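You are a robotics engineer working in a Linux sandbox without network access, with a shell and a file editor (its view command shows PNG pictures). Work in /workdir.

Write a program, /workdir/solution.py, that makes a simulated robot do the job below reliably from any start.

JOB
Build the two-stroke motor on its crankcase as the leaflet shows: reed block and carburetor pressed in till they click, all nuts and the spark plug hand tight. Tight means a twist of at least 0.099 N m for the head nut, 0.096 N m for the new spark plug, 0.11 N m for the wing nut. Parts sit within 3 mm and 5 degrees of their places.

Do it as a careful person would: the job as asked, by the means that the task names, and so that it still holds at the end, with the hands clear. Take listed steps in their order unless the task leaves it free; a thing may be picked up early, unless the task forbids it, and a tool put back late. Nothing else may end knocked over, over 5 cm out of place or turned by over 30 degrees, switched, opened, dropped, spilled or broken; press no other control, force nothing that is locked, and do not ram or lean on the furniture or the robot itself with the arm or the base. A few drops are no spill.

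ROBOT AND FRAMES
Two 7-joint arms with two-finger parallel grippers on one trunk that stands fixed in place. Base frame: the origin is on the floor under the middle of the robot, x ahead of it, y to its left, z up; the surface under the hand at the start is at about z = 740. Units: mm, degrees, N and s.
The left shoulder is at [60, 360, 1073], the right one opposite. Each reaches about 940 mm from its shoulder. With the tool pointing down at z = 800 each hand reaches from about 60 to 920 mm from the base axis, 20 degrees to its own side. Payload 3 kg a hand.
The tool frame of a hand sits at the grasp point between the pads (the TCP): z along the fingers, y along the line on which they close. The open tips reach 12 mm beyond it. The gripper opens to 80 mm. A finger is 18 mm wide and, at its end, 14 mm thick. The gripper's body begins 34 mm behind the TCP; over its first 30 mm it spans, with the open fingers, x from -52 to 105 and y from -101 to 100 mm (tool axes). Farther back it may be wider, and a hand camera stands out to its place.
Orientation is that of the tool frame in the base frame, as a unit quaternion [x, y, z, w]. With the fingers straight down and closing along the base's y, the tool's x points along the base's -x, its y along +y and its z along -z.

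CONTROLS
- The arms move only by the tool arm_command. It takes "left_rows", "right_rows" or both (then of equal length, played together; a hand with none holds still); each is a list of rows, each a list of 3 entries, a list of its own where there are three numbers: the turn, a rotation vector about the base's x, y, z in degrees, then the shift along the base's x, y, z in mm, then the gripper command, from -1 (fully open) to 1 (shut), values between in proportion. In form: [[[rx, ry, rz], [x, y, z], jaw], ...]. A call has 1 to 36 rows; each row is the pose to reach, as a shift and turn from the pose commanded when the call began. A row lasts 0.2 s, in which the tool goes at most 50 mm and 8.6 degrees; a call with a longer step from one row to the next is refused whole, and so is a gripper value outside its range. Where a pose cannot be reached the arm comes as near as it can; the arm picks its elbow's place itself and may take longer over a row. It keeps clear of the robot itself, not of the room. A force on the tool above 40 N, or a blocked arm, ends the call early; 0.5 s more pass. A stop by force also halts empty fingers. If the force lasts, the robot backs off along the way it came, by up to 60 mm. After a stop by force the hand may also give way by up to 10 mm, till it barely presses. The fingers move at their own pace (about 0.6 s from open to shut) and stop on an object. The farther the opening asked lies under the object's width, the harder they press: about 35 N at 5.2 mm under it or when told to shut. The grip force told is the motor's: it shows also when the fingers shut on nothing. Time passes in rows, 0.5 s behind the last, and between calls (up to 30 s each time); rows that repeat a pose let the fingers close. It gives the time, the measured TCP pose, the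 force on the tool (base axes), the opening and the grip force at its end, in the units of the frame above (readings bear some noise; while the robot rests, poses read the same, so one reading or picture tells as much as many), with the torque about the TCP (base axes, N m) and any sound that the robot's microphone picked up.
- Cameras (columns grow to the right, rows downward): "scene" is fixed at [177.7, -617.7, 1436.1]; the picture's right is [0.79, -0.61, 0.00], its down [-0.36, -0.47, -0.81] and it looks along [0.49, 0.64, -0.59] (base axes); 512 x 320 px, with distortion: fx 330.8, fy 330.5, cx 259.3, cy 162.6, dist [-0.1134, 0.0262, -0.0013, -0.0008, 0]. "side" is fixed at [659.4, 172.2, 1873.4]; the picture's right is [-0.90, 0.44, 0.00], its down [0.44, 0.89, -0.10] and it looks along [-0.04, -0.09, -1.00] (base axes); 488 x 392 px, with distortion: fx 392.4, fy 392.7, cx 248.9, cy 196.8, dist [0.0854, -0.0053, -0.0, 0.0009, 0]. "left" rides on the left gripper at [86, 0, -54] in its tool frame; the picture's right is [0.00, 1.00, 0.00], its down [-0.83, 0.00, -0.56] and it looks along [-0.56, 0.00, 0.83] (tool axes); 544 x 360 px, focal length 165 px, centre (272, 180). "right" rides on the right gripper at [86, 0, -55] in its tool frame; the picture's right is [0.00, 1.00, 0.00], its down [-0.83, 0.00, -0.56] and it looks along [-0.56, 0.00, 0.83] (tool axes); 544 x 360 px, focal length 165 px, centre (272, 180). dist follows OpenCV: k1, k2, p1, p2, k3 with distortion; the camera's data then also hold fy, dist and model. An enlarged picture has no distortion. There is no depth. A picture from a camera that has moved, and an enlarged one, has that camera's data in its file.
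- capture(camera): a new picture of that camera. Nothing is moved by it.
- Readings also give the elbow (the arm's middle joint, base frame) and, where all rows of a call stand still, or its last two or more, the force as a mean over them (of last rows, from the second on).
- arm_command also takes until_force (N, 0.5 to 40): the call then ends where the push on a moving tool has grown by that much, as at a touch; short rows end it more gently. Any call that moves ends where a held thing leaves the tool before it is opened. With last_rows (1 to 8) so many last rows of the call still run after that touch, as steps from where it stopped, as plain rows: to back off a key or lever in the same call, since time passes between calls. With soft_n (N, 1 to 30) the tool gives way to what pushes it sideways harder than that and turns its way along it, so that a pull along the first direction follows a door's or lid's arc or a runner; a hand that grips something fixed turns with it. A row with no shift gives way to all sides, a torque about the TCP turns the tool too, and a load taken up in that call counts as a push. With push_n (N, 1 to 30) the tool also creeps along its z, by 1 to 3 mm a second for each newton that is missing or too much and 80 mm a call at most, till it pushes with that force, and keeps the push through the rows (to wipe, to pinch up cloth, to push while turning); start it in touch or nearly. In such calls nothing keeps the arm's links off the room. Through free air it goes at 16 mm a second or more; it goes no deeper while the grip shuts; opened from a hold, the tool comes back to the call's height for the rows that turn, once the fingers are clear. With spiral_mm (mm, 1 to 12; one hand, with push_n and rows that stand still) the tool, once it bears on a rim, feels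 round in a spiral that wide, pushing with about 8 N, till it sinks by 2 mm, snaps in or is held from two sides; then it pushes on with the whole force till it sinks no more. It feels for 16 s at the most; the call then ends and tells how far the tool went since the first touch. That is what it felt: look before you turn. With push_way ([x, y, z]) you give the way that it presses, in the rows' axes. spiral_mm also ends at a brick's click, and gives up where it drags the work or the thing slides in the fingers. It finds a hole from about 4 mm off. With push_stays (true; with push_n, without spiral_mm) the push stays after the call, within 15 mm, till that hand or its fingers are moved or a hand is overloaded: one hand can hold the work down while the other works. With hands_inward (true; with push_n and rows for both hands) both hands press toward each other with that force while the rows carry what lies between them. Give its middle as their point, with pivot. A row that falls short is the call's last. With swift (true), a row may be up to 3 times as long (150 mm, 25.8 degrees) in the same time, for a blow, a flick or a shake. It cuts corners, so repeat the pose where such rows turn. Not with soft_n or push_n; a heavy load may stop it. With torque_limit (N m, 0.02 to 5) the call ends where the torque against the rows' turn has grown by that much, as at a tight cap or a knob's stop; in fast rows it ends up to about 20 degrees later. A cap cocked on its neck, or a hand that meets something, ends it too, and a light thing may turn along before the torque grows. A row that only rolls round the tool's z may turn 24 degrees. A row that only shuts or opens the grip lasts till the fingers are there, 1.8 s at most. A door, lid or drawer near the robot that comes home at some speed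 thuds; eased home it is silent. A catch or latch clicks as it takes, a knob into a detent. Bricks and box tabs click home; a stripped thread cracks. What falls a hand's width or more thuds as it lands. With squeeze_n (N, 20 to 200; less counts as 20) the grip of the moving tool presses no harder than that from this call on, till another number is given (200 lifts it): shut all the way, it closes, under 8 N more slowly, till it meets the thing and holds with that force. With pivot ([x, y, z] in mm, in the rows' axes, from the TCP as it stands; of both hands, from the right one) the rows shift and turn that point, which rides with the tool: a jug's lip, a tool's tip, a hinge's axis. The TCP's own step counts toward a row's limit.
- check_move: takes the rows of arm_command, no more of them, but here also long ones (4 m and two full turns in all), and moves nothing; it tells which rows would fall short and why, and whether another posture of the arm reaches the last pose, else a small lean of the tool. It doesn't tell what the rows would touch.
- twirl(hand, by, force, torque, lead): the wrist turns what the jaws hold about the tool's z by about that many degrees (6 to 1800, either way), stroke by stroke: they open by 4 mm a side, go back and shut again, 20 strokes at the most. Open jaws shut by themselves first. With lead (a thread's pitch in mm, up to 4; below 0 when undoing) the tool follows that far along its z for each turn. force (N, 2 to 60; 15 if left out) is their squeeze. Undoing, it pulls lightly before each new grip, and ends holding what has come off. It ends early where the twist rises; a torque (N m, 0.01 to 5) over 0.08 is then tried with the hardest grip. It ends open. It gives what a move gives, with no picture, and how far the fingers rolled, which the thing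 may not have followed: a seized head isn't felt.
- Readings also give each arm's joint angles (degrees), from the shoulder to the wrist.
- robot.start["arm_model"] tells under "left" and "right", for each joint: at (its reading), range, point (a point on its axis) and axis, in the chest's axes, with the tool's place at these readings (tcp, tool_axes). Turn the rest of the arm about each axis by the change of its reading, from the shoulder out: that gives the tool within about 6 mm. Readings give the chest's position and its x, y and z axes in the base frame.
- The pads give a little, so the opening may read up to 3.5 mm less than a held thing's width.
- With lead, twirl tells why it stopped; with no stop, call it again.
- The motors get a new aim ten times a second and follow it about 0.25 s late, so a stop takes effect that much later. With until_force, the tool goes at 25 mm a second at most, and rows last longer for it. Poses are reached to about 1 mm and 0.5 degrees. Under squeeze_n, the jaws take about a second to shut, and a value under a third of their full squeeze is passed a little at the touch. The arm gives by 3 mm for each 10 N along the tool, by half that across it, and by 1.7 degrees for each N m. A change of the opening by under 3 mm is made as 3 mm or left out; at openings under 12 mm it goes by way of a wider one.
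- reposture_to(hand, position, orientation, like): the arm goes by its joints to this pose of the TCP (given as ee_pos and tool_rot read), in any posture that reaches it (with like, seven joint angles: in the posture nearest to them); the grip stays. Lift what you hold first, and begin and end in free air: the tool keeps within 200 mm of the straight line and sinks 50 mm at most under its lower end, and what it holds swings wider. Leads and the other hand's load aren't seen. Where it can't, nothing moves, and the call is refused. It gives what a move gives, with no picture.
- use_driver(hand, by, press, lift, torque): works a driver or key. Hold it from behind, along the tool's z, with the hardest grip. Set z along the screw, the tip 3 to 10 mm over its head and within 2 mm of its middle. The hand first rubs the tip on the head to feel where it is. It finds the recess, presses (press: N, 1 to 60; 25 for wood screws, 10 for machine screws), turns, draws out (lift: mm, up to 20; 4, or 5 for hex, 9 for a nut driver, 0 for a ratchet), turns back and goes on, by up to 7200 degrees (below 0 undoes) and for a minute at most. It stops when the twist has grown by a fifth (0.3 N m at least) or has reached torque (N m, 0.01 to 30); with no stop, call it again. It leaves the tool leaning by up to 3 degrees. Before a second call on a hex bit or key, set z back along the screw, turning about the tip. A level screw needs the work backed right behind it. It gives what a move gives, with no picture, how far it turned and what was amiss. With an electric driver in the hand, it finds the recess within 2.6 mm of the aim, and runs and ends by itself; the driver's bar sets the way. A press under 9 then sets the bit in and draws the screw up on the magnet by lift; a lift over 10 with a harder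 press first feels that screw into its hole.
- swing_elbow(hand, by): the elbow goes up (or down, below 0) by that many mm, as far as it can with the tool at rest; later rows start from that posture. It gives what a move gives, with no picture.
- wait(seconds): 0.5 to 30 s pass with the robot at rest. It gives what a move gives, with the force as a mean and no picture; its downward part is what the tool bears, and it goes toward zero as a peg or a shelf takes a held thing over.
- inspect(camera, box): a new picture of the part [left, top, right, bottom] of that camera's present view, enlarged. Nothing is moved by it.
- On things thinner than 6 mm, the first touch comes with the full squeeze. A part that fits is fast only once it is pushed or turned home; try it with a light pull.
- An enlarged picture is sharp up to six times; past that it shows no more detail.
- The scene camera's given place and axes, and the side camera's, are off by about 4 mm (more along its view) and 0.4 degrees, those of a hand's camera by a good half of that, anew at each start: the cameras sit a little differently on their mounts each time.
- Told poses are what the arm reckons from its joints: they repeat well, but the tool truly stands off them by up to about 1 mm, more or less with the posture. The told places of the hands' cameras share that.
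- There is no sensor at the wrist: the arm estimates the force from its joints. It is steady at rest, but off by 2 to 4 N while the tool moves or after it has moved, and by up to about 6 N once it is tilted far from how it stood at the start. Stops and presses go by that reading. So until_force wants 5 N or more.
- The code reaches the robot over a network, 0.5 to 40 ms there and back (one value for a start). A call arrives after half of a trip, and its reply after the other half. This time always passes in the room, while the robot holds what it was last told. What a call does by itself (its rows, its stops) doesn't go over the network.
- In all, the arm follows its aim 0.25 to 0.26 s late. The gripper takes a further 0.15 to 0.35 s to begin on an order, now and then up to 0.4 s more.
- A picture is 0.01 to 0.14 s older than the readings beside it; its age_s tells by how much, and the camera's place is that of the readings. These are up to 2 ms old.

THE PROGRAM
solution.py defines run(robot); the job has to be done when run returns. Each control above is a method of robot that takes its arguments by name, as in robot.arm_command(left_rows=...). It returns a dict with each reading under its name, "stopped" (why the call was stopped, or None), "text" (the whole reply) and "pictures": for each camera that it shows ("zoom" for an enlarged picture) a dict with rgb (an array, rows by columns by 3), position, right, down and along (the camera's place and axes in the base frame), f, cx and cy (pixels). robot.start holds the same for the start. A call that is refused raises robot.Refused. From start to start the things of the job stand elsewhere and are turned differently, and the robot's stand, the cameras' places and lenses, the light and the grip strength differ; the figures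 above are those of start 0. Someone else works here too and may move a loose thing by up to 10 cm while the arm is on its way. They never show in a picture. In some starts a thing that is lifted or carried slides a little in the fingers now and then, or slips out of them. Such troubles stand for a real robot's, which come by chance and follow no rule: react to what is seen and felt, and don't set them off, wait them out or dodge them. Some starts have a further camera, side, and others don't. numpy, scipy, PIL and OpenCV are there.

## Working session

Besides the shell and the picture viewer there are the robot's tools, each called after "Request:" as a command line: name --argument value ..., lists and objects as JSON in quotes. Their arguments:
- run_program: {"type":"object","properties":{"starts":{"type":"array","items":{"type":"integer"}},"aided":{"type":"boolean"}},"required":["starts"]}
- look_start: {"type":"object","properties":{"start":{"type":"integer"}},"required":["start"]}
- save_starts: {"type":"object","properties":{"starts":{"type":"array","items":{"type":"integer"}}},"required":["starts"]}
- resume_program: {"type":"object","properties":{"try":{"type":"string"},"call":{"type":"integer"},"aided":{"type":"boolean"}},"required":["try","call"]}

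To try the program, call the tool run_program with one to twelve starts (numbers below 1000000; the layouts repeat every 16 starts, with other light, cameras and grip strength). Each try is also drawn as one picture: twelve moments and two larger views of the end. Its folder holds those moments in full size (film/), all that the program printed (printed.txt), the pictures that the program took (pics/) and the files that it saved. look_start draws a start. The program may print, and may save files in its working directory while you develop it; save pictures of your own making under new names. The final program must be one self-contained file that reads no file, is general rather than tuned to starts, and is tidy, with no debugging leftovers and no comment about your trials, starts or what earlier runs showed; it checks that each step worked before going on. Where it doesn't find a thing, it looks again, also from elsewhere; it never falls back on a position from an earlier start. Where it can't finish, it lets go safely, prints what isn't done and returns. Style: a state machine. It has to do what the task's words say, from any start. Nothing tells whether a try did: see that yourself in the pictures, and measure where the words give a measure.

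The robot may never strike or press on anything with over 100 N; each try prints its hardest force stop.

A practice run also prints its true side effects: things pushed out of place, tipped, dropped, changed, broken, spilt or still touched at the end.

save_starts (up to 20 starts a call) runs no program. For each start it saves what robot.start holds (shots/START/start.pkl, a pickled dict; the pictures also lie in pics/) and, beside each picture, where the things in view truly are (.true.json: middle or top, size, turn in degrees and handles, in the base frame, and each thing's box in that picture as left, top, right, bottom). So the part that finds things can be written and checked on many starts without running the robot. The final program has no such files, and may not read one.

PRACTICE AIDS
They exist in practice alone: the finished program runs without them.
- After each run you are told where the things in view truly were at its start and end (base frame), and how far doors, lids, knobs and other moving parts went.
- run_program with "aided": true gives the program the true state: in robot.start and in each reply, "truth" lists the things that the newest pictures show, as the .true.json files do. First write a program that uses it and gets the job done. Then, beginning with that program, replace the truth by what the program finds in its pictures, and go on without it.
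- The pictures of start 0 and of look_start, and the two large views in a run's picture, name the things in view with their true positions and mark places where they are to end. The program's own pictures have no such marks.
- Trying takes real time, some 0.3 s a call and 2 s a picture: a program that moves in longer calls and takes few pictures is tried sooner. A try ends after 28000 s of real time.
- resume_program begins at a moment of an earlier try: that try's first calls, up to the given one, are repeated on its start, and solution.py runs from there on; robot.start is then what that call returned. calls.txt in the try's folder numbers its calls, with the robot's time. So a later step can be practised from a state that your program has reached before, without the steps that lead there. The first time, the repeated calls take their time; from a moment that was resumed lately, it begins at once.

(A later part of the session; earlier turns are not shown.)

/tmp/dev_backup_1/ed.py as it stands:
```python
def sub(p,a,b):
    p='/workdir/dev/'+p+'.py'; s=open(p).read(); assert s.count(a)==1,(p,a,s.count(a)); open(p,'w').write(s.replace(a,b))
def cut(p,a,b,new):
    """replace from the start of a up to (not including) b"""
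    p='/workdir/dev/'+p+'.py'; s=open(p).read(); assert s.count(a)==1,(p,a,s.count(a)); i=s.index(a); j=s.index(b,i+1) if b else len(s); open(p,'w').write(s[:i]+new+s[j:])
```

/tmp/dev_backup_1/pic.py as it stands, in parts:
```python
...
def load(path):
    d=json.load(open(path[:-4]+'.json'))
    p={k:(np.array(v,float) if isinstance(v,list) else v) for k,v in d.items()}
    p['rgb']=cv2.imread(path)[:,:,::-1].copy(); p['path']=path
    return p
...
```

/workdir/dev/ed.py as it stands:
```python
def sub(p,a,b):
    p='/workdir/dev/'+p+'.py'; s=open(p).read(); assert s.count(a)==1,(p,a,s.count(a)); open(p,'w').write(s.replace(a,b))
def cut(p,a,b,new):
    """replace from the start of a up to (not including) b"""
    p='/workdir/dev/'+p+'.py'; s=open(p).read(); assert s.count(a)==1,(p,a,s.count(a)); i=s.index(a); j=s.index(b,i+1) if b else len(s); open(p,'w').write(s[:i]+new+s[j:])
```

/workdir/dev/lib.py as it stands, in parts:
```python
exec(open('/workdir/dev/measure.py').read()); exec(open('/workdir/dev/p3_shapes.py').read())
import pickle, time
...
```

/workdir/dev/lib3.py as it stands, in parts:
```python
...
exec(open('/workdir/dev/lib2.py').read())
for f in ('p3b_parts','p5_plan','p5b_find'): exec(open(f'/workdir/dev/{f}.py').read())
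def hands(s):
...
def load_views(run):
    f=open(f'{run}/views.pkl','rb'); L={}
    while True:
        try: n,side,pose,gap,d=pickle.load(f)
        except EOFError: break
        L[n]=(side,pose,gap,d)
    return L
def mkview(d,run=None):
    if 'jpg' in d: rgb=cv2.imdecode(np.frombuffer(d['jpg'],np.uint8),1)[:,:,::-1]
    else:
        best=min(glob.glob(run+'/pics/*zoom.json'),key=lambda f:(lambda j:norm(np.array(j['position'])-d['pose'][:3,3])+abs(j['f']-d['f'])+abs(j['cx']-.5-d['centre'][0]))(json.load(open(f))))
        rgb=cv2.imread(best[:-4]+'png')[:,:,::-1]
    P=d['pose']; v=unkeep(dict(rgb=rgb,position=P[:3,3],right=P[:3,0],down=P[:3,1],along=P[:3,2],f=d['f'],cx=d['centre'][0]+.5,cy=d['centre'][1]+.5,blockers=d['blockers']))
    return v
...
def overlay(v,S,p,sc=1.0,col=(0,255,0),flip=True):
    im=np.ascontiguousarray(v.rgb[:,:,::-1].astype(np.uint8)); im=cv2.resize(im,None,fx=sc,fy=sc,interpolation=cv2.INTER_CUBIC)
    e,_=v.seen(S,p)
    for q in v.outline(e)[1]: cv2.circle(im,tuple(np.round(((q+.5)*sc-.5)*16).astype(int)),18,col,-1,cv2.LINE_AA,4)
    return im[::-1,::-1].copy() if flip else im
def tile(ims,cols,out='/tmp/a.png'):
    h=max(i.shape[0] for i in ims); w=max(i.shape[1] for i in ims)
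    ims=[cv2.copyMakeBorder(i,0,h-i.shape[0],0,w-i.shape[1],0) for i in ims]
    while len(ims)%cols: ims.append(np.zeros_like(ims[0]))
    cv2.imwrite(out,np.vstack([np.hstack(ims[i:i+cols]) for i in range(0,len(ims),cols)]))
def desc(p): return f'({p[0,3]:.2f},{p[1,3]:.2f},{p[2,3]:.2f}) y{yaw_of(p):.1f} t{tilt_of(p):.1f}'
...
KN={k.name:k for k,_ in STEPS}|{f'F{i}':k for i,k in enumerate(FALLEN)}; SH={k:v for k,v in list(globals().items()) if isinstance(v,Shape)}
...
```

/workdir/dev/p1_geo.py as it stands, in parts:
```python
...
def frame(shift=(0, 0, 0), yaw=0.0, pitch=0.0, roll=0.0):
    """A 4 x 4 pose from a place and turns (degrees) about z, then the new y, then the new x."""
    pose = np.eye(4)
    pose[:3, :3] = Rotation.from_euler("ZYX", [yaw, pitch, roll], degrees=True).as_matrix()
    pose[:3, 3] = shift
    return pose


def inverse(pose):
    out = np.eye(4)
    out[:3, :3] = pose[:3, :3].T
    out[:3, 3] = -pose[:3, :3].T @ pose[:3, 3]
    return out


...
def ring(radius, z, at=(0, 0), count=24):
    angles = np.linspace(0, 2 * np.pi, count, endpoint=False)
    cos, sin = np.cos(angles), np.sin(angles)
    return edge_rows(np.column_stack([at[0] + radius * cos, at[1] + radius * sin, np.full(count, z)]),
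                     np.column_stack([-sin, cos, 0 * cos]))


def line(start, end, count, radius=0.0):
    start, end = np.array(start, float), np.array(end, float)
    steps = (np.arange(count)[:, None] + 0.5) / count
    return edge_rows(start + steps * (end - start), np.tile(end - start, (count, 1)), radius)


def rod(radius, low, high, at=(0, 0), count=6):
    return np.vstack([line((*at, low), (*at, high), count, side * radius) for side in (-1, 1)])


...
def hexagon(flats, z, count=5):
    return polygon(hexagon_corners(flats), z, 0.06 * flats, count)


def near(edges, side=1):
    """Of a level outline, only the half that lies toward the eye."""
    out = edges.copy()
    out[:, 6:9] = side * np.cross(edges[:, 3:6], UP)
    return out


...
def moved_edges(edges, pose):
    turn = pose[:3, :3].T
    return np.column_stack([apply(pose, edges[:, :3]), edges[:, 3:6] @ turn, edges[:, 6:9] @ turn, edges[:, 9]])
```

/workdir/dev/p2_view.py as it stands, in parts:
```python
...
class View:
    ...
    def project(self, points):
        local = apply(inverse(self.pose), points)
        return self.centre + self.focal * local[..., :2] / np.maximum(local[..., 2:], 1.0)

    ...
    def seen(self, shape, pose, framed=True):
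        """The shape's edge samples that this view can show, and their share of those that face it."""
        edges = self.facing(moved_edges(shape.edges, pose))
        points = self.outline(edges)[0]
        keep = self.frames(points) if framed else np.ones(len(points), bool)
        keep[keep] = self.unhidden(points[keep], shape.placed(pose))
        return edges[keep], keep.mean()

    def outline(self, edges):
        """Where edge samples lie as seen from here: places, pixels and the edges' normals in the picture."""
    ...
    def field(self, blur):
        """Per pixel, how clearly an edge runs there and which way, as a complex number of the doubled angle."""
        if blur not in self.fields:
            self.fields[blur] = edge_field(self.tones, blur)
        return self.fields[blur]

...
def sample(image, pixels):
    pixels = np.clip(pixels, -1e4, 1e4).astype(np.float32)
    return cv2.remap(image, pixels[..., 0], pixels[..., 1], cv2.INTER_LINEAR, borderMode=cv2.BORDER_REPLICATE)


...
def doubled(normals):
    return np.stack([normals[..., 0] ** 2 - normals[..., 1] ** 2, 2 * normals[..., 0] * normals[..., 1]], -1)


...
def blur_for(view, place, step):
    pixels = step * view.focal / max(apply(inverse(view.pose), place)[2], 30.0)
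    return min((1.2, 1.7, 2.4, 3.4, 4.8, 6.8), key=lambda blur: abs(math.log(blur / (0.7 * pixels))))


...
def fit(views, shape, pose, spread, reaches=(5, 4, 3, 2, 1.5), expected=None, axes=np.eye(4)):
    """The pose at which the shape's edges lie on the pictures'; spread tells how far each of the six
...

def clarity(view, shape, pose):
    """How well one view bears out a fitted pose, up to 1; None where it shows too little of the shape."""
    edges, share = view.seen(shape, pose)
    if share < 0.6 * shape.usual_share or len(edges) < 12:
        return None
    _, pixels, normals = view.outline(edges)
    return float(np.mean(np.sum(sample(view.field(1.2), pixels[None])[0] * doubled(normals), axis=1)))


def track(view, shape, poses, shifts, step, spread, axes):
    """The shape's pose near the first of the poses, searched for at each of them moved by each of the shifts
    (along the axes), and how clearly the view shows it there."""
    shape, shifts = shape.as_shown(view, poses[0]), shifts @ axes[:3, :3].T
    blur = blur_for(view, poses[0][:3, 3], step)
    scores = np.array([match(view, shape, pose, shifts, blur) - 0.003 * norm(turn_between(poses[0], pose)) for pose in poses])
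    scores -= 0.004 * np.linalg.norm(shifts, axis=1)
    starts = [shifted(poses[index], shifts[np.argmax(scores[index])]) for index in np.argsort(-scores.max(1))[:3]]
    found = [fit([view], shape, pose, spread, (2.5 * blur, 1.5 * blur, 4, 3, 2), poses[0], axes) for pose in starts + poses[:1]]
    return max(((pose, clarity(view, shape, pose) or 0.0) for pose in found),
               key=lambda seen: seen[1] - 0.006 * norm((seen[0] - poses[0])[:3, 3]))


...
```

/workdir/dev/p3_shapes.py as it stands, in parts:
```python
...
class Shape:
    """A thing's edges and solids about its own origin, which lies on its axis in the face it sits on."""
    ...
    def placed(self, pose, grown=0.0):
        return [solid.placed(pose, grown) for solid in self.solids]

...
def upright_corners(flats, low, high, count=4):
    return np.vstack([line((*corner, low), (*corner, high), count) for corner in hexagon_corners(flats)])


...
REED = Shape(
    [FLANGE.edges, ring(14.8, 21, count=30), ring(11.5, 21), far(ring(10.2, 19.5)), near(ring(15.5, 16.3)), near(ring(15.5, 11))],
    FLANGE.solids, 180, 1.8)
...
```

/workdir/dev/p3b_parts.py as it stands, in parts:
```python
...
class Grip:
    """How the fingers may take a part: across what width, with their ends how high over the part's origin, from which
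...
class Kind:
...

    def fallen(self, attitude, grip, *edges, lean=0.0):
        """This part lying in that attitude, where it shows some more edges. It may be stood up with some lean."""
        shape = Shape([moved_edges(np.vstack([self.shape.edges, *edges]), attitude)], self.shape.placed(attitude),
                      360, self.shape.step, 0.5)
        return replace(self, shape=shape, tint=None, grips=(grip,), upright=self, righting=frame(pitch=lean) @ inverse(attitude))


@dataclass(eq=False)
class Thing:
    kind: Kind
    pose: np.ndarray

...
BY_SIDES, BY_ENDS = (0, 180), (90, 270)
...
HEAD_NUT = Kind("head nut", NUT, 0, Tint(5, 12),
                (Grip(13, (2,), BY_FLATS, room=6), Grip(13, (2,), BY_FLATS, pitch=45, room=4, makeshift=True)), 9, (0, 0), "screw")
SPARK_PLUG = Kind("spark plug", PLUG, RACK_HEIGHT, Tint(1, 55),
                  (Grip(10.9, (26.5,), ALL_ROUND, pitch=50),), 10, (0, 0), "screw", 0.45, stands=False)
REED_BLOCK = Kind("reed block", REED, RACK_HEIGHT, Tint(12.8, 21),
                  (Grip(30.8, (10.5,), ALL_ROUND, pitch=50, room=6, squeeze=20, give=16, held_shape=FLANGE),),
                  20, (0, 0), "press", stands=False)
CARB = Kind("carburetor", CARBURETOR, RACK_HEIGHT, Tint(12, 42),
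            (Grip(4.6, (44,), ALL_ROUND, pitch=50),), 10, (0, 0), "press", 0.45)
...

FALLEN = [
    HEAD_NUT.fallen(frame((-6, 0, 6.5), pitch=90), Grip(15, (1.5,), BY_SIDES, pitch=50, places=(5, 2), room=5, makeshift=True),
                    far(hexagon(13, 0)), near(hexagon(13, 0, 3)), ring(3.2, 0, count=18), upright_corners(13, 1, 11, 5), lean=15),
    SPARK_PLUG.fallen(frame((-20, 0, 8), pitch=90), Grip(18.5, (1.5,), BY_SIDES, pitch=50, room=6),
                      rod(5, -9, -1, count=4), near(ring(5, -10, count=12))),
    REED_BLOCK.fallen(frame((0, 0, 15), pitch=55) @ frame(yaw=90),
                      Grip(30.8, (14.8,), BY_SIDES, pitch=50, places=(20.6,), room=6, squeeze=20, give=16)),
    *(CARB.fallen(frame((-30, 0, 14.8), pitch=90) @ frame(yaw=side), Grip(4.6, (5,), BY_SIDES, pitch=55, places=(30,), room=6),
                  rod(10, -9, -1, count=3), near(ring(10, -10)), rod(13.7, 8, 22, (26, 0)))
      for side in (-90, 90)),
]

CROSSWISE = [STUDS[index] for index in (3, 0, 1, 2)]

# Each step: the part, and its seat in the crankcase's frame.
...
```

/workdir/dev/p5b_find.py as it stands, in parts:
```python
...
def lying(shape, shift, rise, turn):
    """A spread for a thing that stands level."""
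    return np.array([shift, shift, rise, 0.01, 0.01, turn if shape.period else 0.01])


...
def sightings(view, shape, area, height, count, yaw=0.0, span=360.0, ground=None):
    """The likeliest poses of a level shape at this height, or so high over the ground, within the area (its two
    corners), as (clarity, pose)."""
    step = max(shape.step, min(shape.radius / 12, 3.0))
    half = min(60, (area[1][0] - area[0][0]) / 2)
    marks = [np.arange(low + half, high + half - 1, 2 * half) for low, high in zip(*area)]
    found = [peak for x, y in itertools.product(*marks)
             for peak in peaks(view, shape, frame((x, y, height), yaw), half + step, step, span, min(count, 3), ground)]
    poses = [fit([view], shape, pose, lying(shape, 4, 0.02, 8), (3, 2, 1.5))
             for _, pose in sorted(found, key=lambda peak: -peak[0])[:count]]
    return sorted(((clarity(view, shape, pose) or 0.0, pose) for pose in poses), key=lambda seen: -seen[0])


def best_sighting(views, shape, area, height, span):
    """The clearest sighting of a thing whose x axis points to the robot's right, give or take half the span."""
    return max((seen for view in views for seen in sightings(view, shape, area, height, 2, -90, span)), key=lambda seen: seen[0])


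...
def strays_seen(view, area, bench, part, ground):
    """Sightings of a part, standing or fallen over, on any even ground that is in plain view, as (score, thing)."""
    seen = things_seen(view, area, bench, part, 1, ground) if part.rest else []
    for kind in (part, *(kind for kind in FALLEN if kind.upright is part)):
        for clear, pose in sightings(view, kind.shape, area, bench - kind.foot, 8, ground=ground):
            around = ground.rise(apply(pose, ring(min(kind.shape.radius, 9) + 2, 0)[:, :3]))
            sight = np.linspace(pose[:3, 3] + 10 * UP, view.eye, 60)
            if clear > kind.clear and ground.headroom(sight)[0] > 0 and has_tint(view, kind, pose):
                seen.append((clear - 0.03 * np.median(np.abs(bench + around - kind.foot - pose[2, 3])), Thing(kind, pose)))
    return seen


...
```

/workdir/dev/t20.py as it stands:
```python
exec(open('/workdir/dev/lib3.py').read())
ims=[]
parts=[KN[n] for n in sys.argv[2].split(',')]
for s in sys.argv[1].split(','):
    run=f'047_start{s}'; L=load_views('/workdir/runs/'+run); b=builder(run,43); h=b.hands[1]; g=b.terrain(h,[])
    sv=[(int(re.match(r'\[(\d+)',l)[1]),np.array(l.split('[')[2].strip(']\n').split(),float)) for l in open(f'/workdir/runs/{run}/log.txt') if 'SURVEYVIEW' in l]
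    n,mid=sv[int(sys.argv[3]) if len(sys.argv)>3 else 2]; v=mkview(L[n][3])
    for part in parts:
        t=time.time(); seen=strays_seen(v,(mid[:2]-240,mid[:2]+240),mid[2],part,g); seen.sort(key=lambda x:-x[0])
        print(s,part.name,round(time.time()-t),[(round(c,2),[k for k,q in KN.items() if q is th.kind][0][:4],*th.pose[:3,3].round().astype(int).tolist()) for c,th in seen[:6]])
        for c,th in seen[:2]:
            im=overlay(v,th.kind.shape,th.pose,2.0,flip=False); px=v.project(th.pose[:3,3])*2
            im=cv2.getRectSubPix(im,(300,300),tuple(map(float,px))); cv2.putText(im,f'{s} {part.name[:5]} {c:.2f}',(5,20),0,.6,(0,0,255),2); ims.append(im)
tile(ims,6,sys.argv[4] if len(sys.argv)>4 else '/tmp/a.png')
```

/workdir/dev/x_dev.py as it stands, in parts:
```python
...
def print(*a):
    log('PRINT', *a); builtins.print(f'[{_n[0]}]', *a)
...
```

View /tmp/a.png

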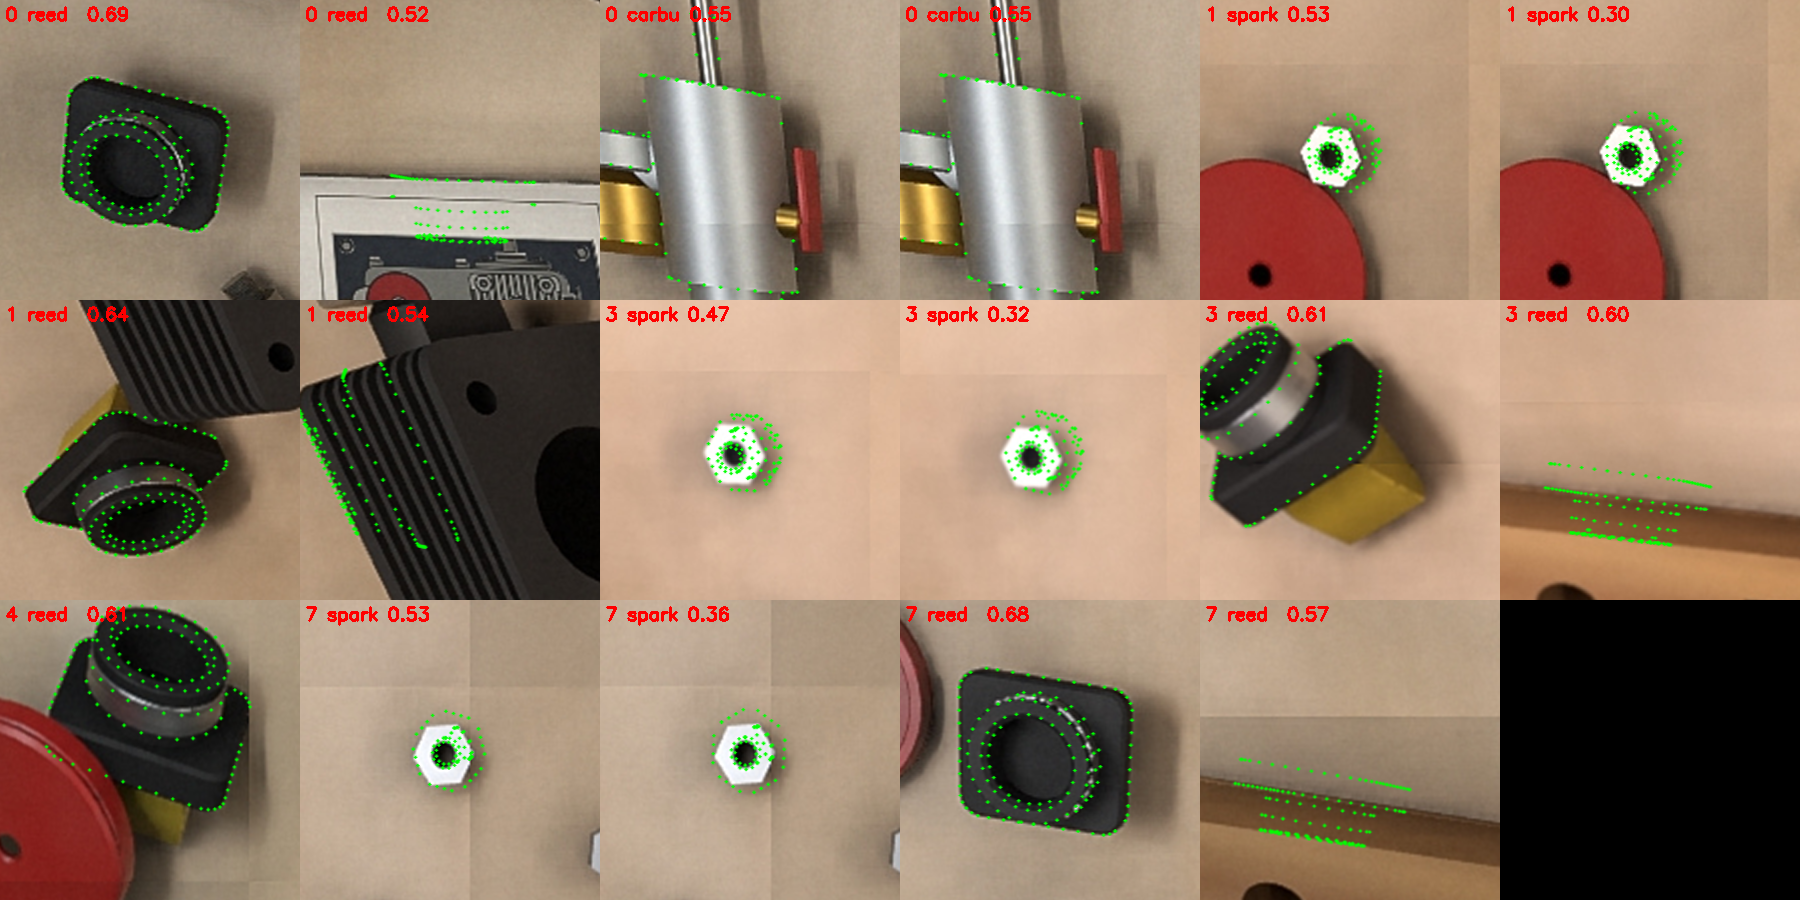

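```bash
cd /workdir; cat > dev/t21.py <<'E'
exec(open('/workdir/dev/lib3.py').read())
ims=[]; k=KN['F1']
for s in (0,1,3,4,7):
    run=f'047_start{s}'; L=load_views('/workdir/runs/'+run); R=pickle.load(open(f'/workdir/runs/{run}/drops.pkl','rb'))
    for name,x,ns in R:
        if name!='spark plug': continue
        for n in ns:
            v=mkview(L[n][3]); c=np.array(x['centre'],float)
            S=sightings(v,k.shape,(c[:2]-20,c[:2]+20),c[2]-8,2); cl,p=S[0]
            print(s,n,x['centre'],round(cl,2),desc(p),[round(a,2) for a,_ in S])
            im=overlay(v,k.shape,p,1.5,flip=False); ims.append(cv2.getRectSubPix(im,(400,400),tuple(map(float,v.project(c)*1.5))))
tile(ims,5)
E
python dev/t21.py
```

```text
0 148 [802.0, -210.0, 748.0] 0.26 (798.73,-212.92,740.00) y29.9 t0.0 [0.26, 0.09]
0 150 [802.0, -210.0, 748.0] 0.1 (813.96,-231.44,740.00) y-110.0 t0.0 [0.1, 0.08]
1 152 [655.0, 6.0, 748.0] 0.52 (654.31,8.46,740.00) y-67.4 t0.0 [0.52, 0.04]
1 154 [655.0, 6.0, 748.0] 0.49 (654.54,8.59,740.00) y-67.6 t0.0 [0.49, 0.1]
3 152 [607.0, 50.0, 748.0] 0.37 (607.94,47.43,740.00) y116.9 t0.0 [0.37, 0.12]
3 154 [607.0, 50.0, 748.0] 0.45 (610.27,48.82,740.00) y121.0 t0.0 [0.45, 0.19]
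4 141 [775.0, -57.0, 754.0] 0.16 (780.58,-53.54,746.00) y-103.1 t0.0 [0.16, 0.16]
4 143 [775.0, -57.0, 754.0] 0.53 (775.55,-60.04,746.00) y89.5 t0.0 [0.53, 0.14]
7 148 [751.0, -102.0, 748.0] 0.37 (751.32,-105.23,740.00) y134.6 t0.0 [0.37, 0.07]
7 150 [751.0, -102.0, 748.0] 0.29 (753.86,-104.75,740.00) y138.7 t0.0 [0.29, 0.18]
```

View /tmp/a.png

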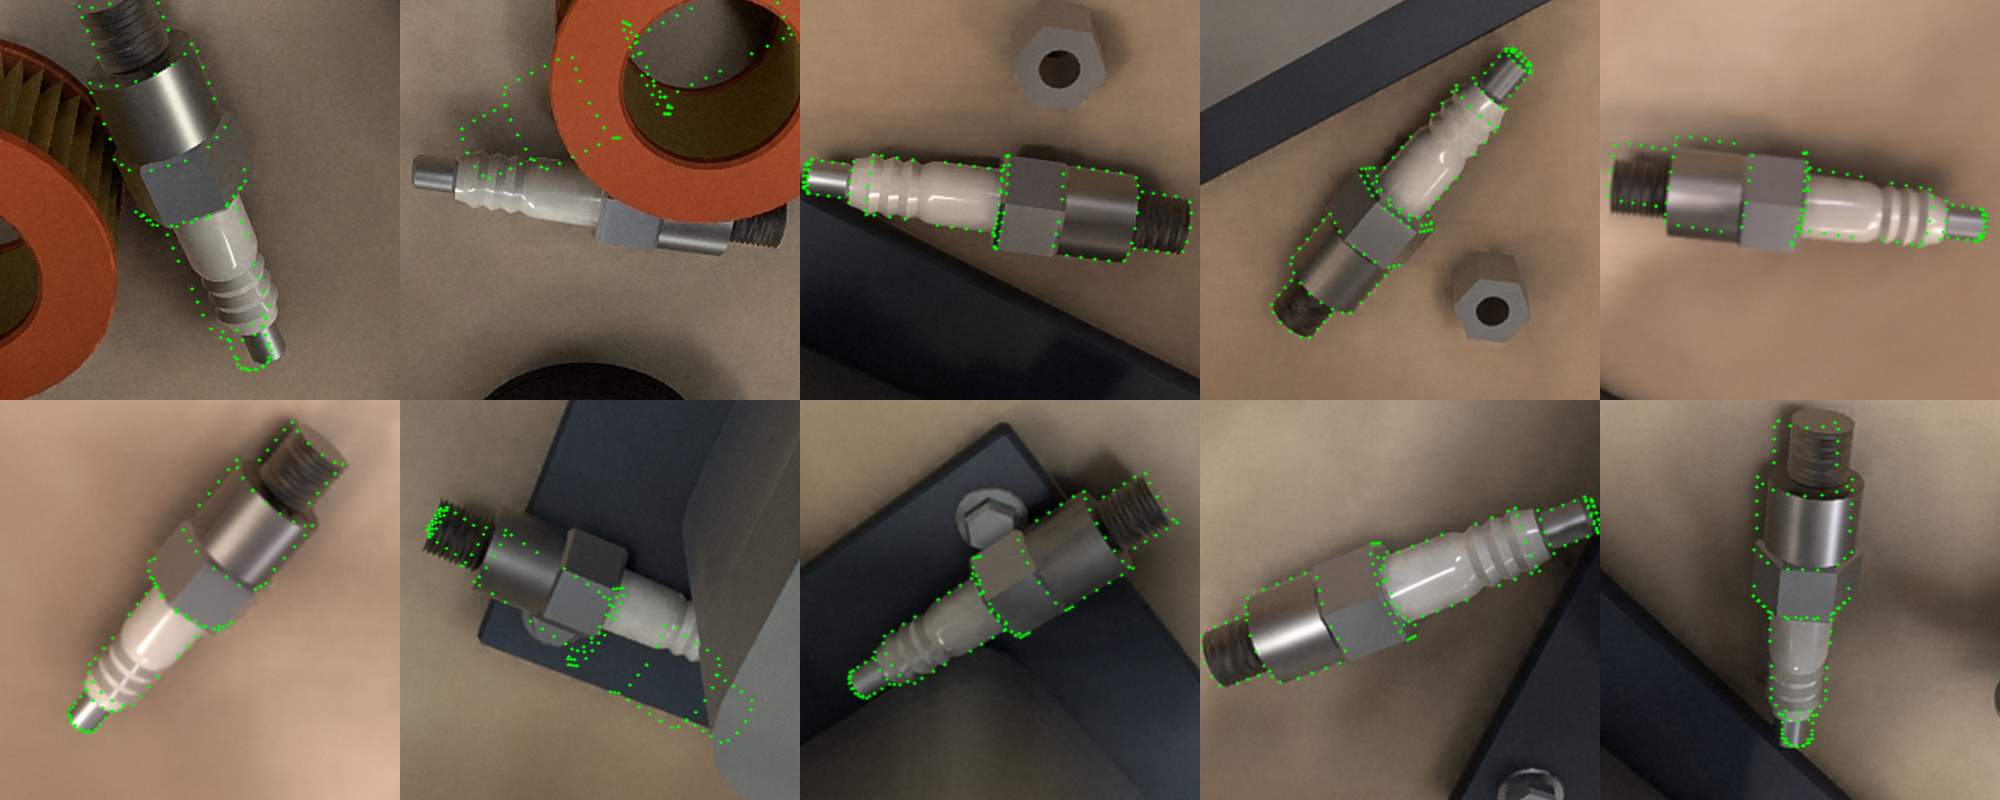

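```bash
cd /workdir; cat > /tmp/e.py <<'E'
exec(open('/workdir/dev/ed.py').read())
cut('p3b_parts','    def fallen(self','\n\n@dataclass(eq=False)\nclass Thing','''    def fallen(self, attitude, edges, grip, lean=0.0):
        """This part lying in that attitude, in which it shows these edges. It may be stood up with some lean."""
        shape = Shape([moved_edges(np.vstack(edges), attitude)], self.shape.placed(attitude), 360, self.shape.step, 0.5)
        return replace(self, shape=shape, tint=None, grips=(grip,), clear=0.45, upright=self,
                       righting=frame(pitch=lean) @ inverse(attitude))
''')
cut('p3b_parts','FALLEN = [','\nCROSSWISE','''FALLEN = [
    HEAD_NUT.fallen(frame((-6, 0, 6.5), pitch=90), NUT_SIDE,
                    Grip(15, (1.5,), BY_SIDES, pitch=50, places=(5, 2), room=5, makeshift=True), lean=15),
    SPARK_PLUG.fallen(frame((-20, 0, 8), pitch=90), PLUG_SIDE, Grip(18, (1.5,), BY_SIDES, pitch=50, room=6)),
    REED_BLOCK.fallen(frame((0, 0, 15), pitch=55) @ frame(yaw=90), REED_SIDE,
                      Grip(30.8, (14.8,), BY_SIDES, pitch=50, places=(20.6,), room=6, squeeze=20, give=16)),
    *(CARB.fallen(frame((-30, 0, 14.8), pitch=90) @ frame(yaw=side), CARBURETOR_SIDE,
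                  Grip(4.6, (5,), BY_SIDES, pitch=55, places=(30,), room=6)) for side in (-90, 90)),
]
''')
open('/workdir/dev/p3_shapes.py','a').write('''
# The edges that parts show when they lie on their sides.
NUT_SIDE = [hexagon(13, 0, 4), hexagon(13, 12, 4), ring(3.2, 0, count=12), ring(3.2, 12, count=12), upright_corners(13, 1, 11, 7)]
PLUG_SIDE = [
    *(rod(radius, low, high, count=count) for radius, low, high, count in
      ((5, -9.5, -0.5, 6), (7.75, 1, 12, 8), (8.5, 14, 22, 2), (5.45, 24, 35, 8), (5.2, 37, 45, 2), (2.9, 49, 55, 5))),
    *(near(ring(radius, z, count=count)) for radius, z, count in
      ((5, -10, 12), (7.7, 0, 16), (7.8, 13, 12), (5.5, 23.1, 12), (3.3, 48.3, 8), (2.9, 55.5, 8)))]
REED_SIDE = [REED.edges, *(line((x, 10, -1), (x, 2, -19), 8) for x in (-14, 14)), line((-13, 1.5, -20), (13, 1.5, -20), 8)]
CARBURETOR_SIDE = [
    rod(14, 1, 41, count=14), rod(2.3, 44, 83, count=14), rod(10, -9, -1, count=4), rod(13.7, 8, 22, (26, 0)),
    rod(14.8, 23.5, 29, (26, 0), 3), near(ring(10, -10, count=16)), near(ring(14, 0)), near(ring(14, 42)),
    *(near(ring(radius, z, (26, 0))) for radius, z in ((14.8, 29.7), (14.8, 22.8), (13.7, 6.9)))]
''')
cut('p2_view','def clarity','def track','''def clarity(view, shape, pose, evenly=False):
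    """How well one view bears out a fitted pose, up to 1; None where it shows too little of the shape.
    Evenly, the edges across the main direction count as much as those along it."""
    edges, share = view.seen(shape, pose)
    if share < 0.6 * shape.usual_share or len(edges) < 12:
        return None
    _, pixels, normals = view.outline(edges)
    ways = doubled(normals)
    fits = np.sum(sample(view.field(1.2), pixels[None])[0] * ways, axis=1)
    along = ways @ ways.mean(0) > 0
    weights = np.where(along, np.sum(~along) + 1, np.sum(along)) if evenly else None
    return float(np.average(fits, weights=weights))


''')
cut('p5b_find','    poses = [fit(','def best_sighting','''    found = [(pose, blur_for(view, pose[:3, 3], step)) for _, pose in sorted(found, key=lambda peak: -peak[0])[:count]]
    poses = [fit([view], shape, pose, lying(shape, 4, 0.02, 8), (2 * blur, blur, 3, 2, 1.5) if ground else (3, 2, 1.5))
             for pose, blur in found]
    return sorted(((clarity(view, shape, pose, bool(ground)) or 0.0, pose) for pose in poses), key=lambda seen: -seen[0])


''')
sub('p5b_find','bench - kind.foot, 8, ground=ground)','bench - kind.foot, 20, ground=ground)')
sub('p5b_find','    step = max(shape.step, min(shape.radius / 12, 3.0))','    step = shape.step if ground else max(shape.step, min(shape.radius / 12, 3.0))')
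E
python /tmp/e.py; sed -i 's/round(c,2),\[k/round(float(c),2),[k/' dev/t20.py; python dev/t20.py 0,1,3 "spark plug,reed block,carburetor" & python dev/t20.py 4,7 "spark plug,reed block,carburetor" 2 /tmp/b.png; wait; python -c "
import cv2,numpy as np
cv2.imwrite('/tmp/a.png',np.vstack([cv2.imread('/tmp/a.png'),cv2.imread('/tmp/b.png')]))"
```

```text
4 spark plug 12 []
4 reed block 10 [(0.6, 'F2', 569, -112, 739)]
4 carburetor 27 []
7 spark plug 9 [(0.53, 'spar', 605, -95, 749), (0.49, 'F1', 754, -104, 739), (0.36, 'spar', 605, -95, 765)]
7 reed block 9 [(0.67, 'reed', 653, -191, 759), (0.47, 'reed', 652, -190, 765)]
7 carburetor 30 [(0.51, 'F4', 519, -243, 739)]
0 spark plug 11 [(0.47, 'F1', 799, -211, 739), (0.47, 'F1', 799, -211, 739)]
0 reed block 10 [(0.69, 'reed', 728, -241, 759), (0.45, 'reed', 726, -238, 765)]
0 carburetor 27 [(0.57, 'F4', 578, -284, 739), (0.48, 'F4', 579, -278, 739)]
1 spark plug 9 [(0.56, 'F1', 655, 9, 739), (0.52, 'spar', 615, -121, 749), (0.3, 'spar', 615, -119, 765)]
1 reed block 8 [(0.58, 'F2', 714, -324, 739)]
1 carburetor 30 [(0.45, 'F3', 676, -183, 739)]
3 spark plug 9 [(0.5, 'F1', 610, 48, 740), (0.32, 'spar', 615, -116, 766)]
3 reed block 7 [(0.52, 'F2', 596, -306, 740)]
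3 carburetor 20 []
```

View /tmp/a.png

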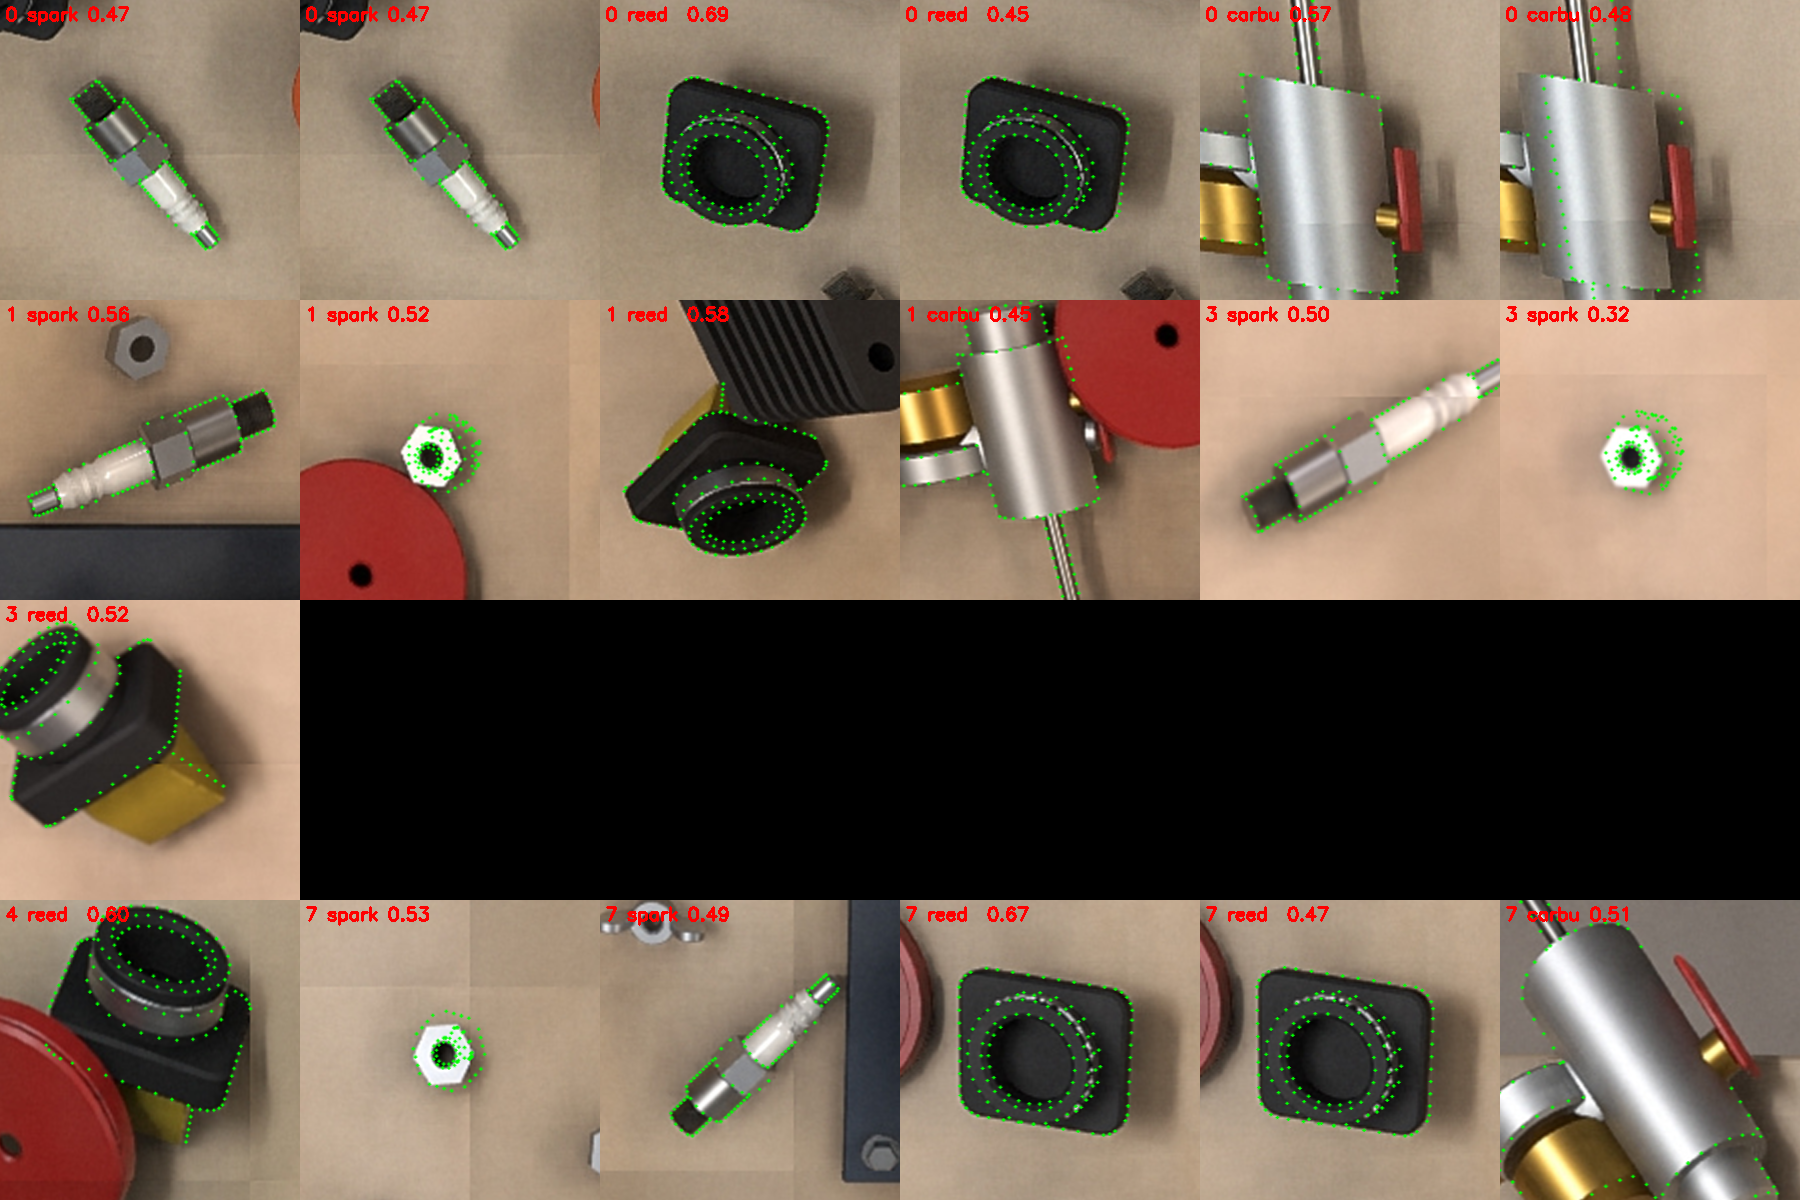

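```bash
cd /workdir; ls; ls dev; wc -l dev/p*.py dev/x_dev.py; cat dev/build.py
```

```text
dev
pics
runs
shots
solution.py
start0
base0.py
build.py
e0.py
e1.py
e2.py
ed.py
lay0.pkl
lay1.pkl
lay10.pkl
lay11.pkl
lay12.pkl
lay13.pkl
lay14.pkl
lay15.pkl
lay2.pkl
lay3.pkl
lay4.pkl
lay5.pkl
lay6.pkl
lay7.pkl
lay8.pkl
lay9.pkl
lg.sh
lg2.sh
lib.py
lib2.py
lib3.py
m1.py
m2.py
m3.py
m4.py
m5.py
m6.py
m7.py
measure.py
mklay.py
mont.py
p1_geo.py
p2_view.py
p3_shapes.py
p3b_parts.py
p4_hand.py
p5_plan.py
p5b_find.py
p6_job.py
pic.py
st.py
sv.py
t1.py
t10.py
t11.py
t12.py
t13.py
t14.py
t15.py
t16.py
t17.py
t2.py
t20.py
t21.py
t3.py
t4.py
t5.py
t6.py
t7.py
t8.py
t9.py
wl.sh
x_dev.py
x_survey.py
  190 dev/p1_geo.py
  267 dev/p2_view.py
  139 dev/p3_shapes.py
  139 dev/p3b_parts.py
  209 dev/p4_hand.py
  143 dev/p5_plan.py
   82 dev/p5b_find.py
  677 dev/p6_job.py
   19 dev/pic.py
  124 dev/x_dev.py
 1989 total
import sys, glob, base64, zlib, re
# build.py final | dev [stop_at] [state.pkl] [experiment.py]
parts=['p1_geo','p2_view','p3_shapes','p3b_parts','p4_hand','p5_plan','p5b_find','p6_job']
src=''.join(open(f'/workdir/dev/{p}.py').read() for p in parts)
if sys.argv[1]!='final':
    stop=int(sys.argv[2]) if len(sys.argv)>2 else 99
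    job=open('/workdir/dev/p6_job.py').read()
    states=sorted(set(re.findall(r'(?:return|else|state =) self\.(\w+)(?=\s*(?:$|if ))',job,re.M))&set(re.findall(r'def (\w+)\(self\)',job))-{'step'})
    src+=f'\nSTOP_AT={stop}\nSTATES={" ".join(states)!r}\n'
    enc=lambda f:base64.b64encode(zlib.compress(open(f,'rb').read())).decode()
    if len(sys.argv)>3 and sys.argv[3]!="-":
        src+=f'STATE={enc(sys.argv[3])!r}\nFIRST={enc(sys.argv[3].rsplit("/",1)[0]+"/first.pkl")!r}\n'
    else: src+='STATE=None\n'
    src+=open('/workdir/dev/x_dev.py').read()
    if len(sys.argv)>4: src+=open(sys.argv[4]).read()
open('/workdir/solution.py','w').write(src); compile(src,'s','exec'); print(len(src.split('\n')),'lines')
```

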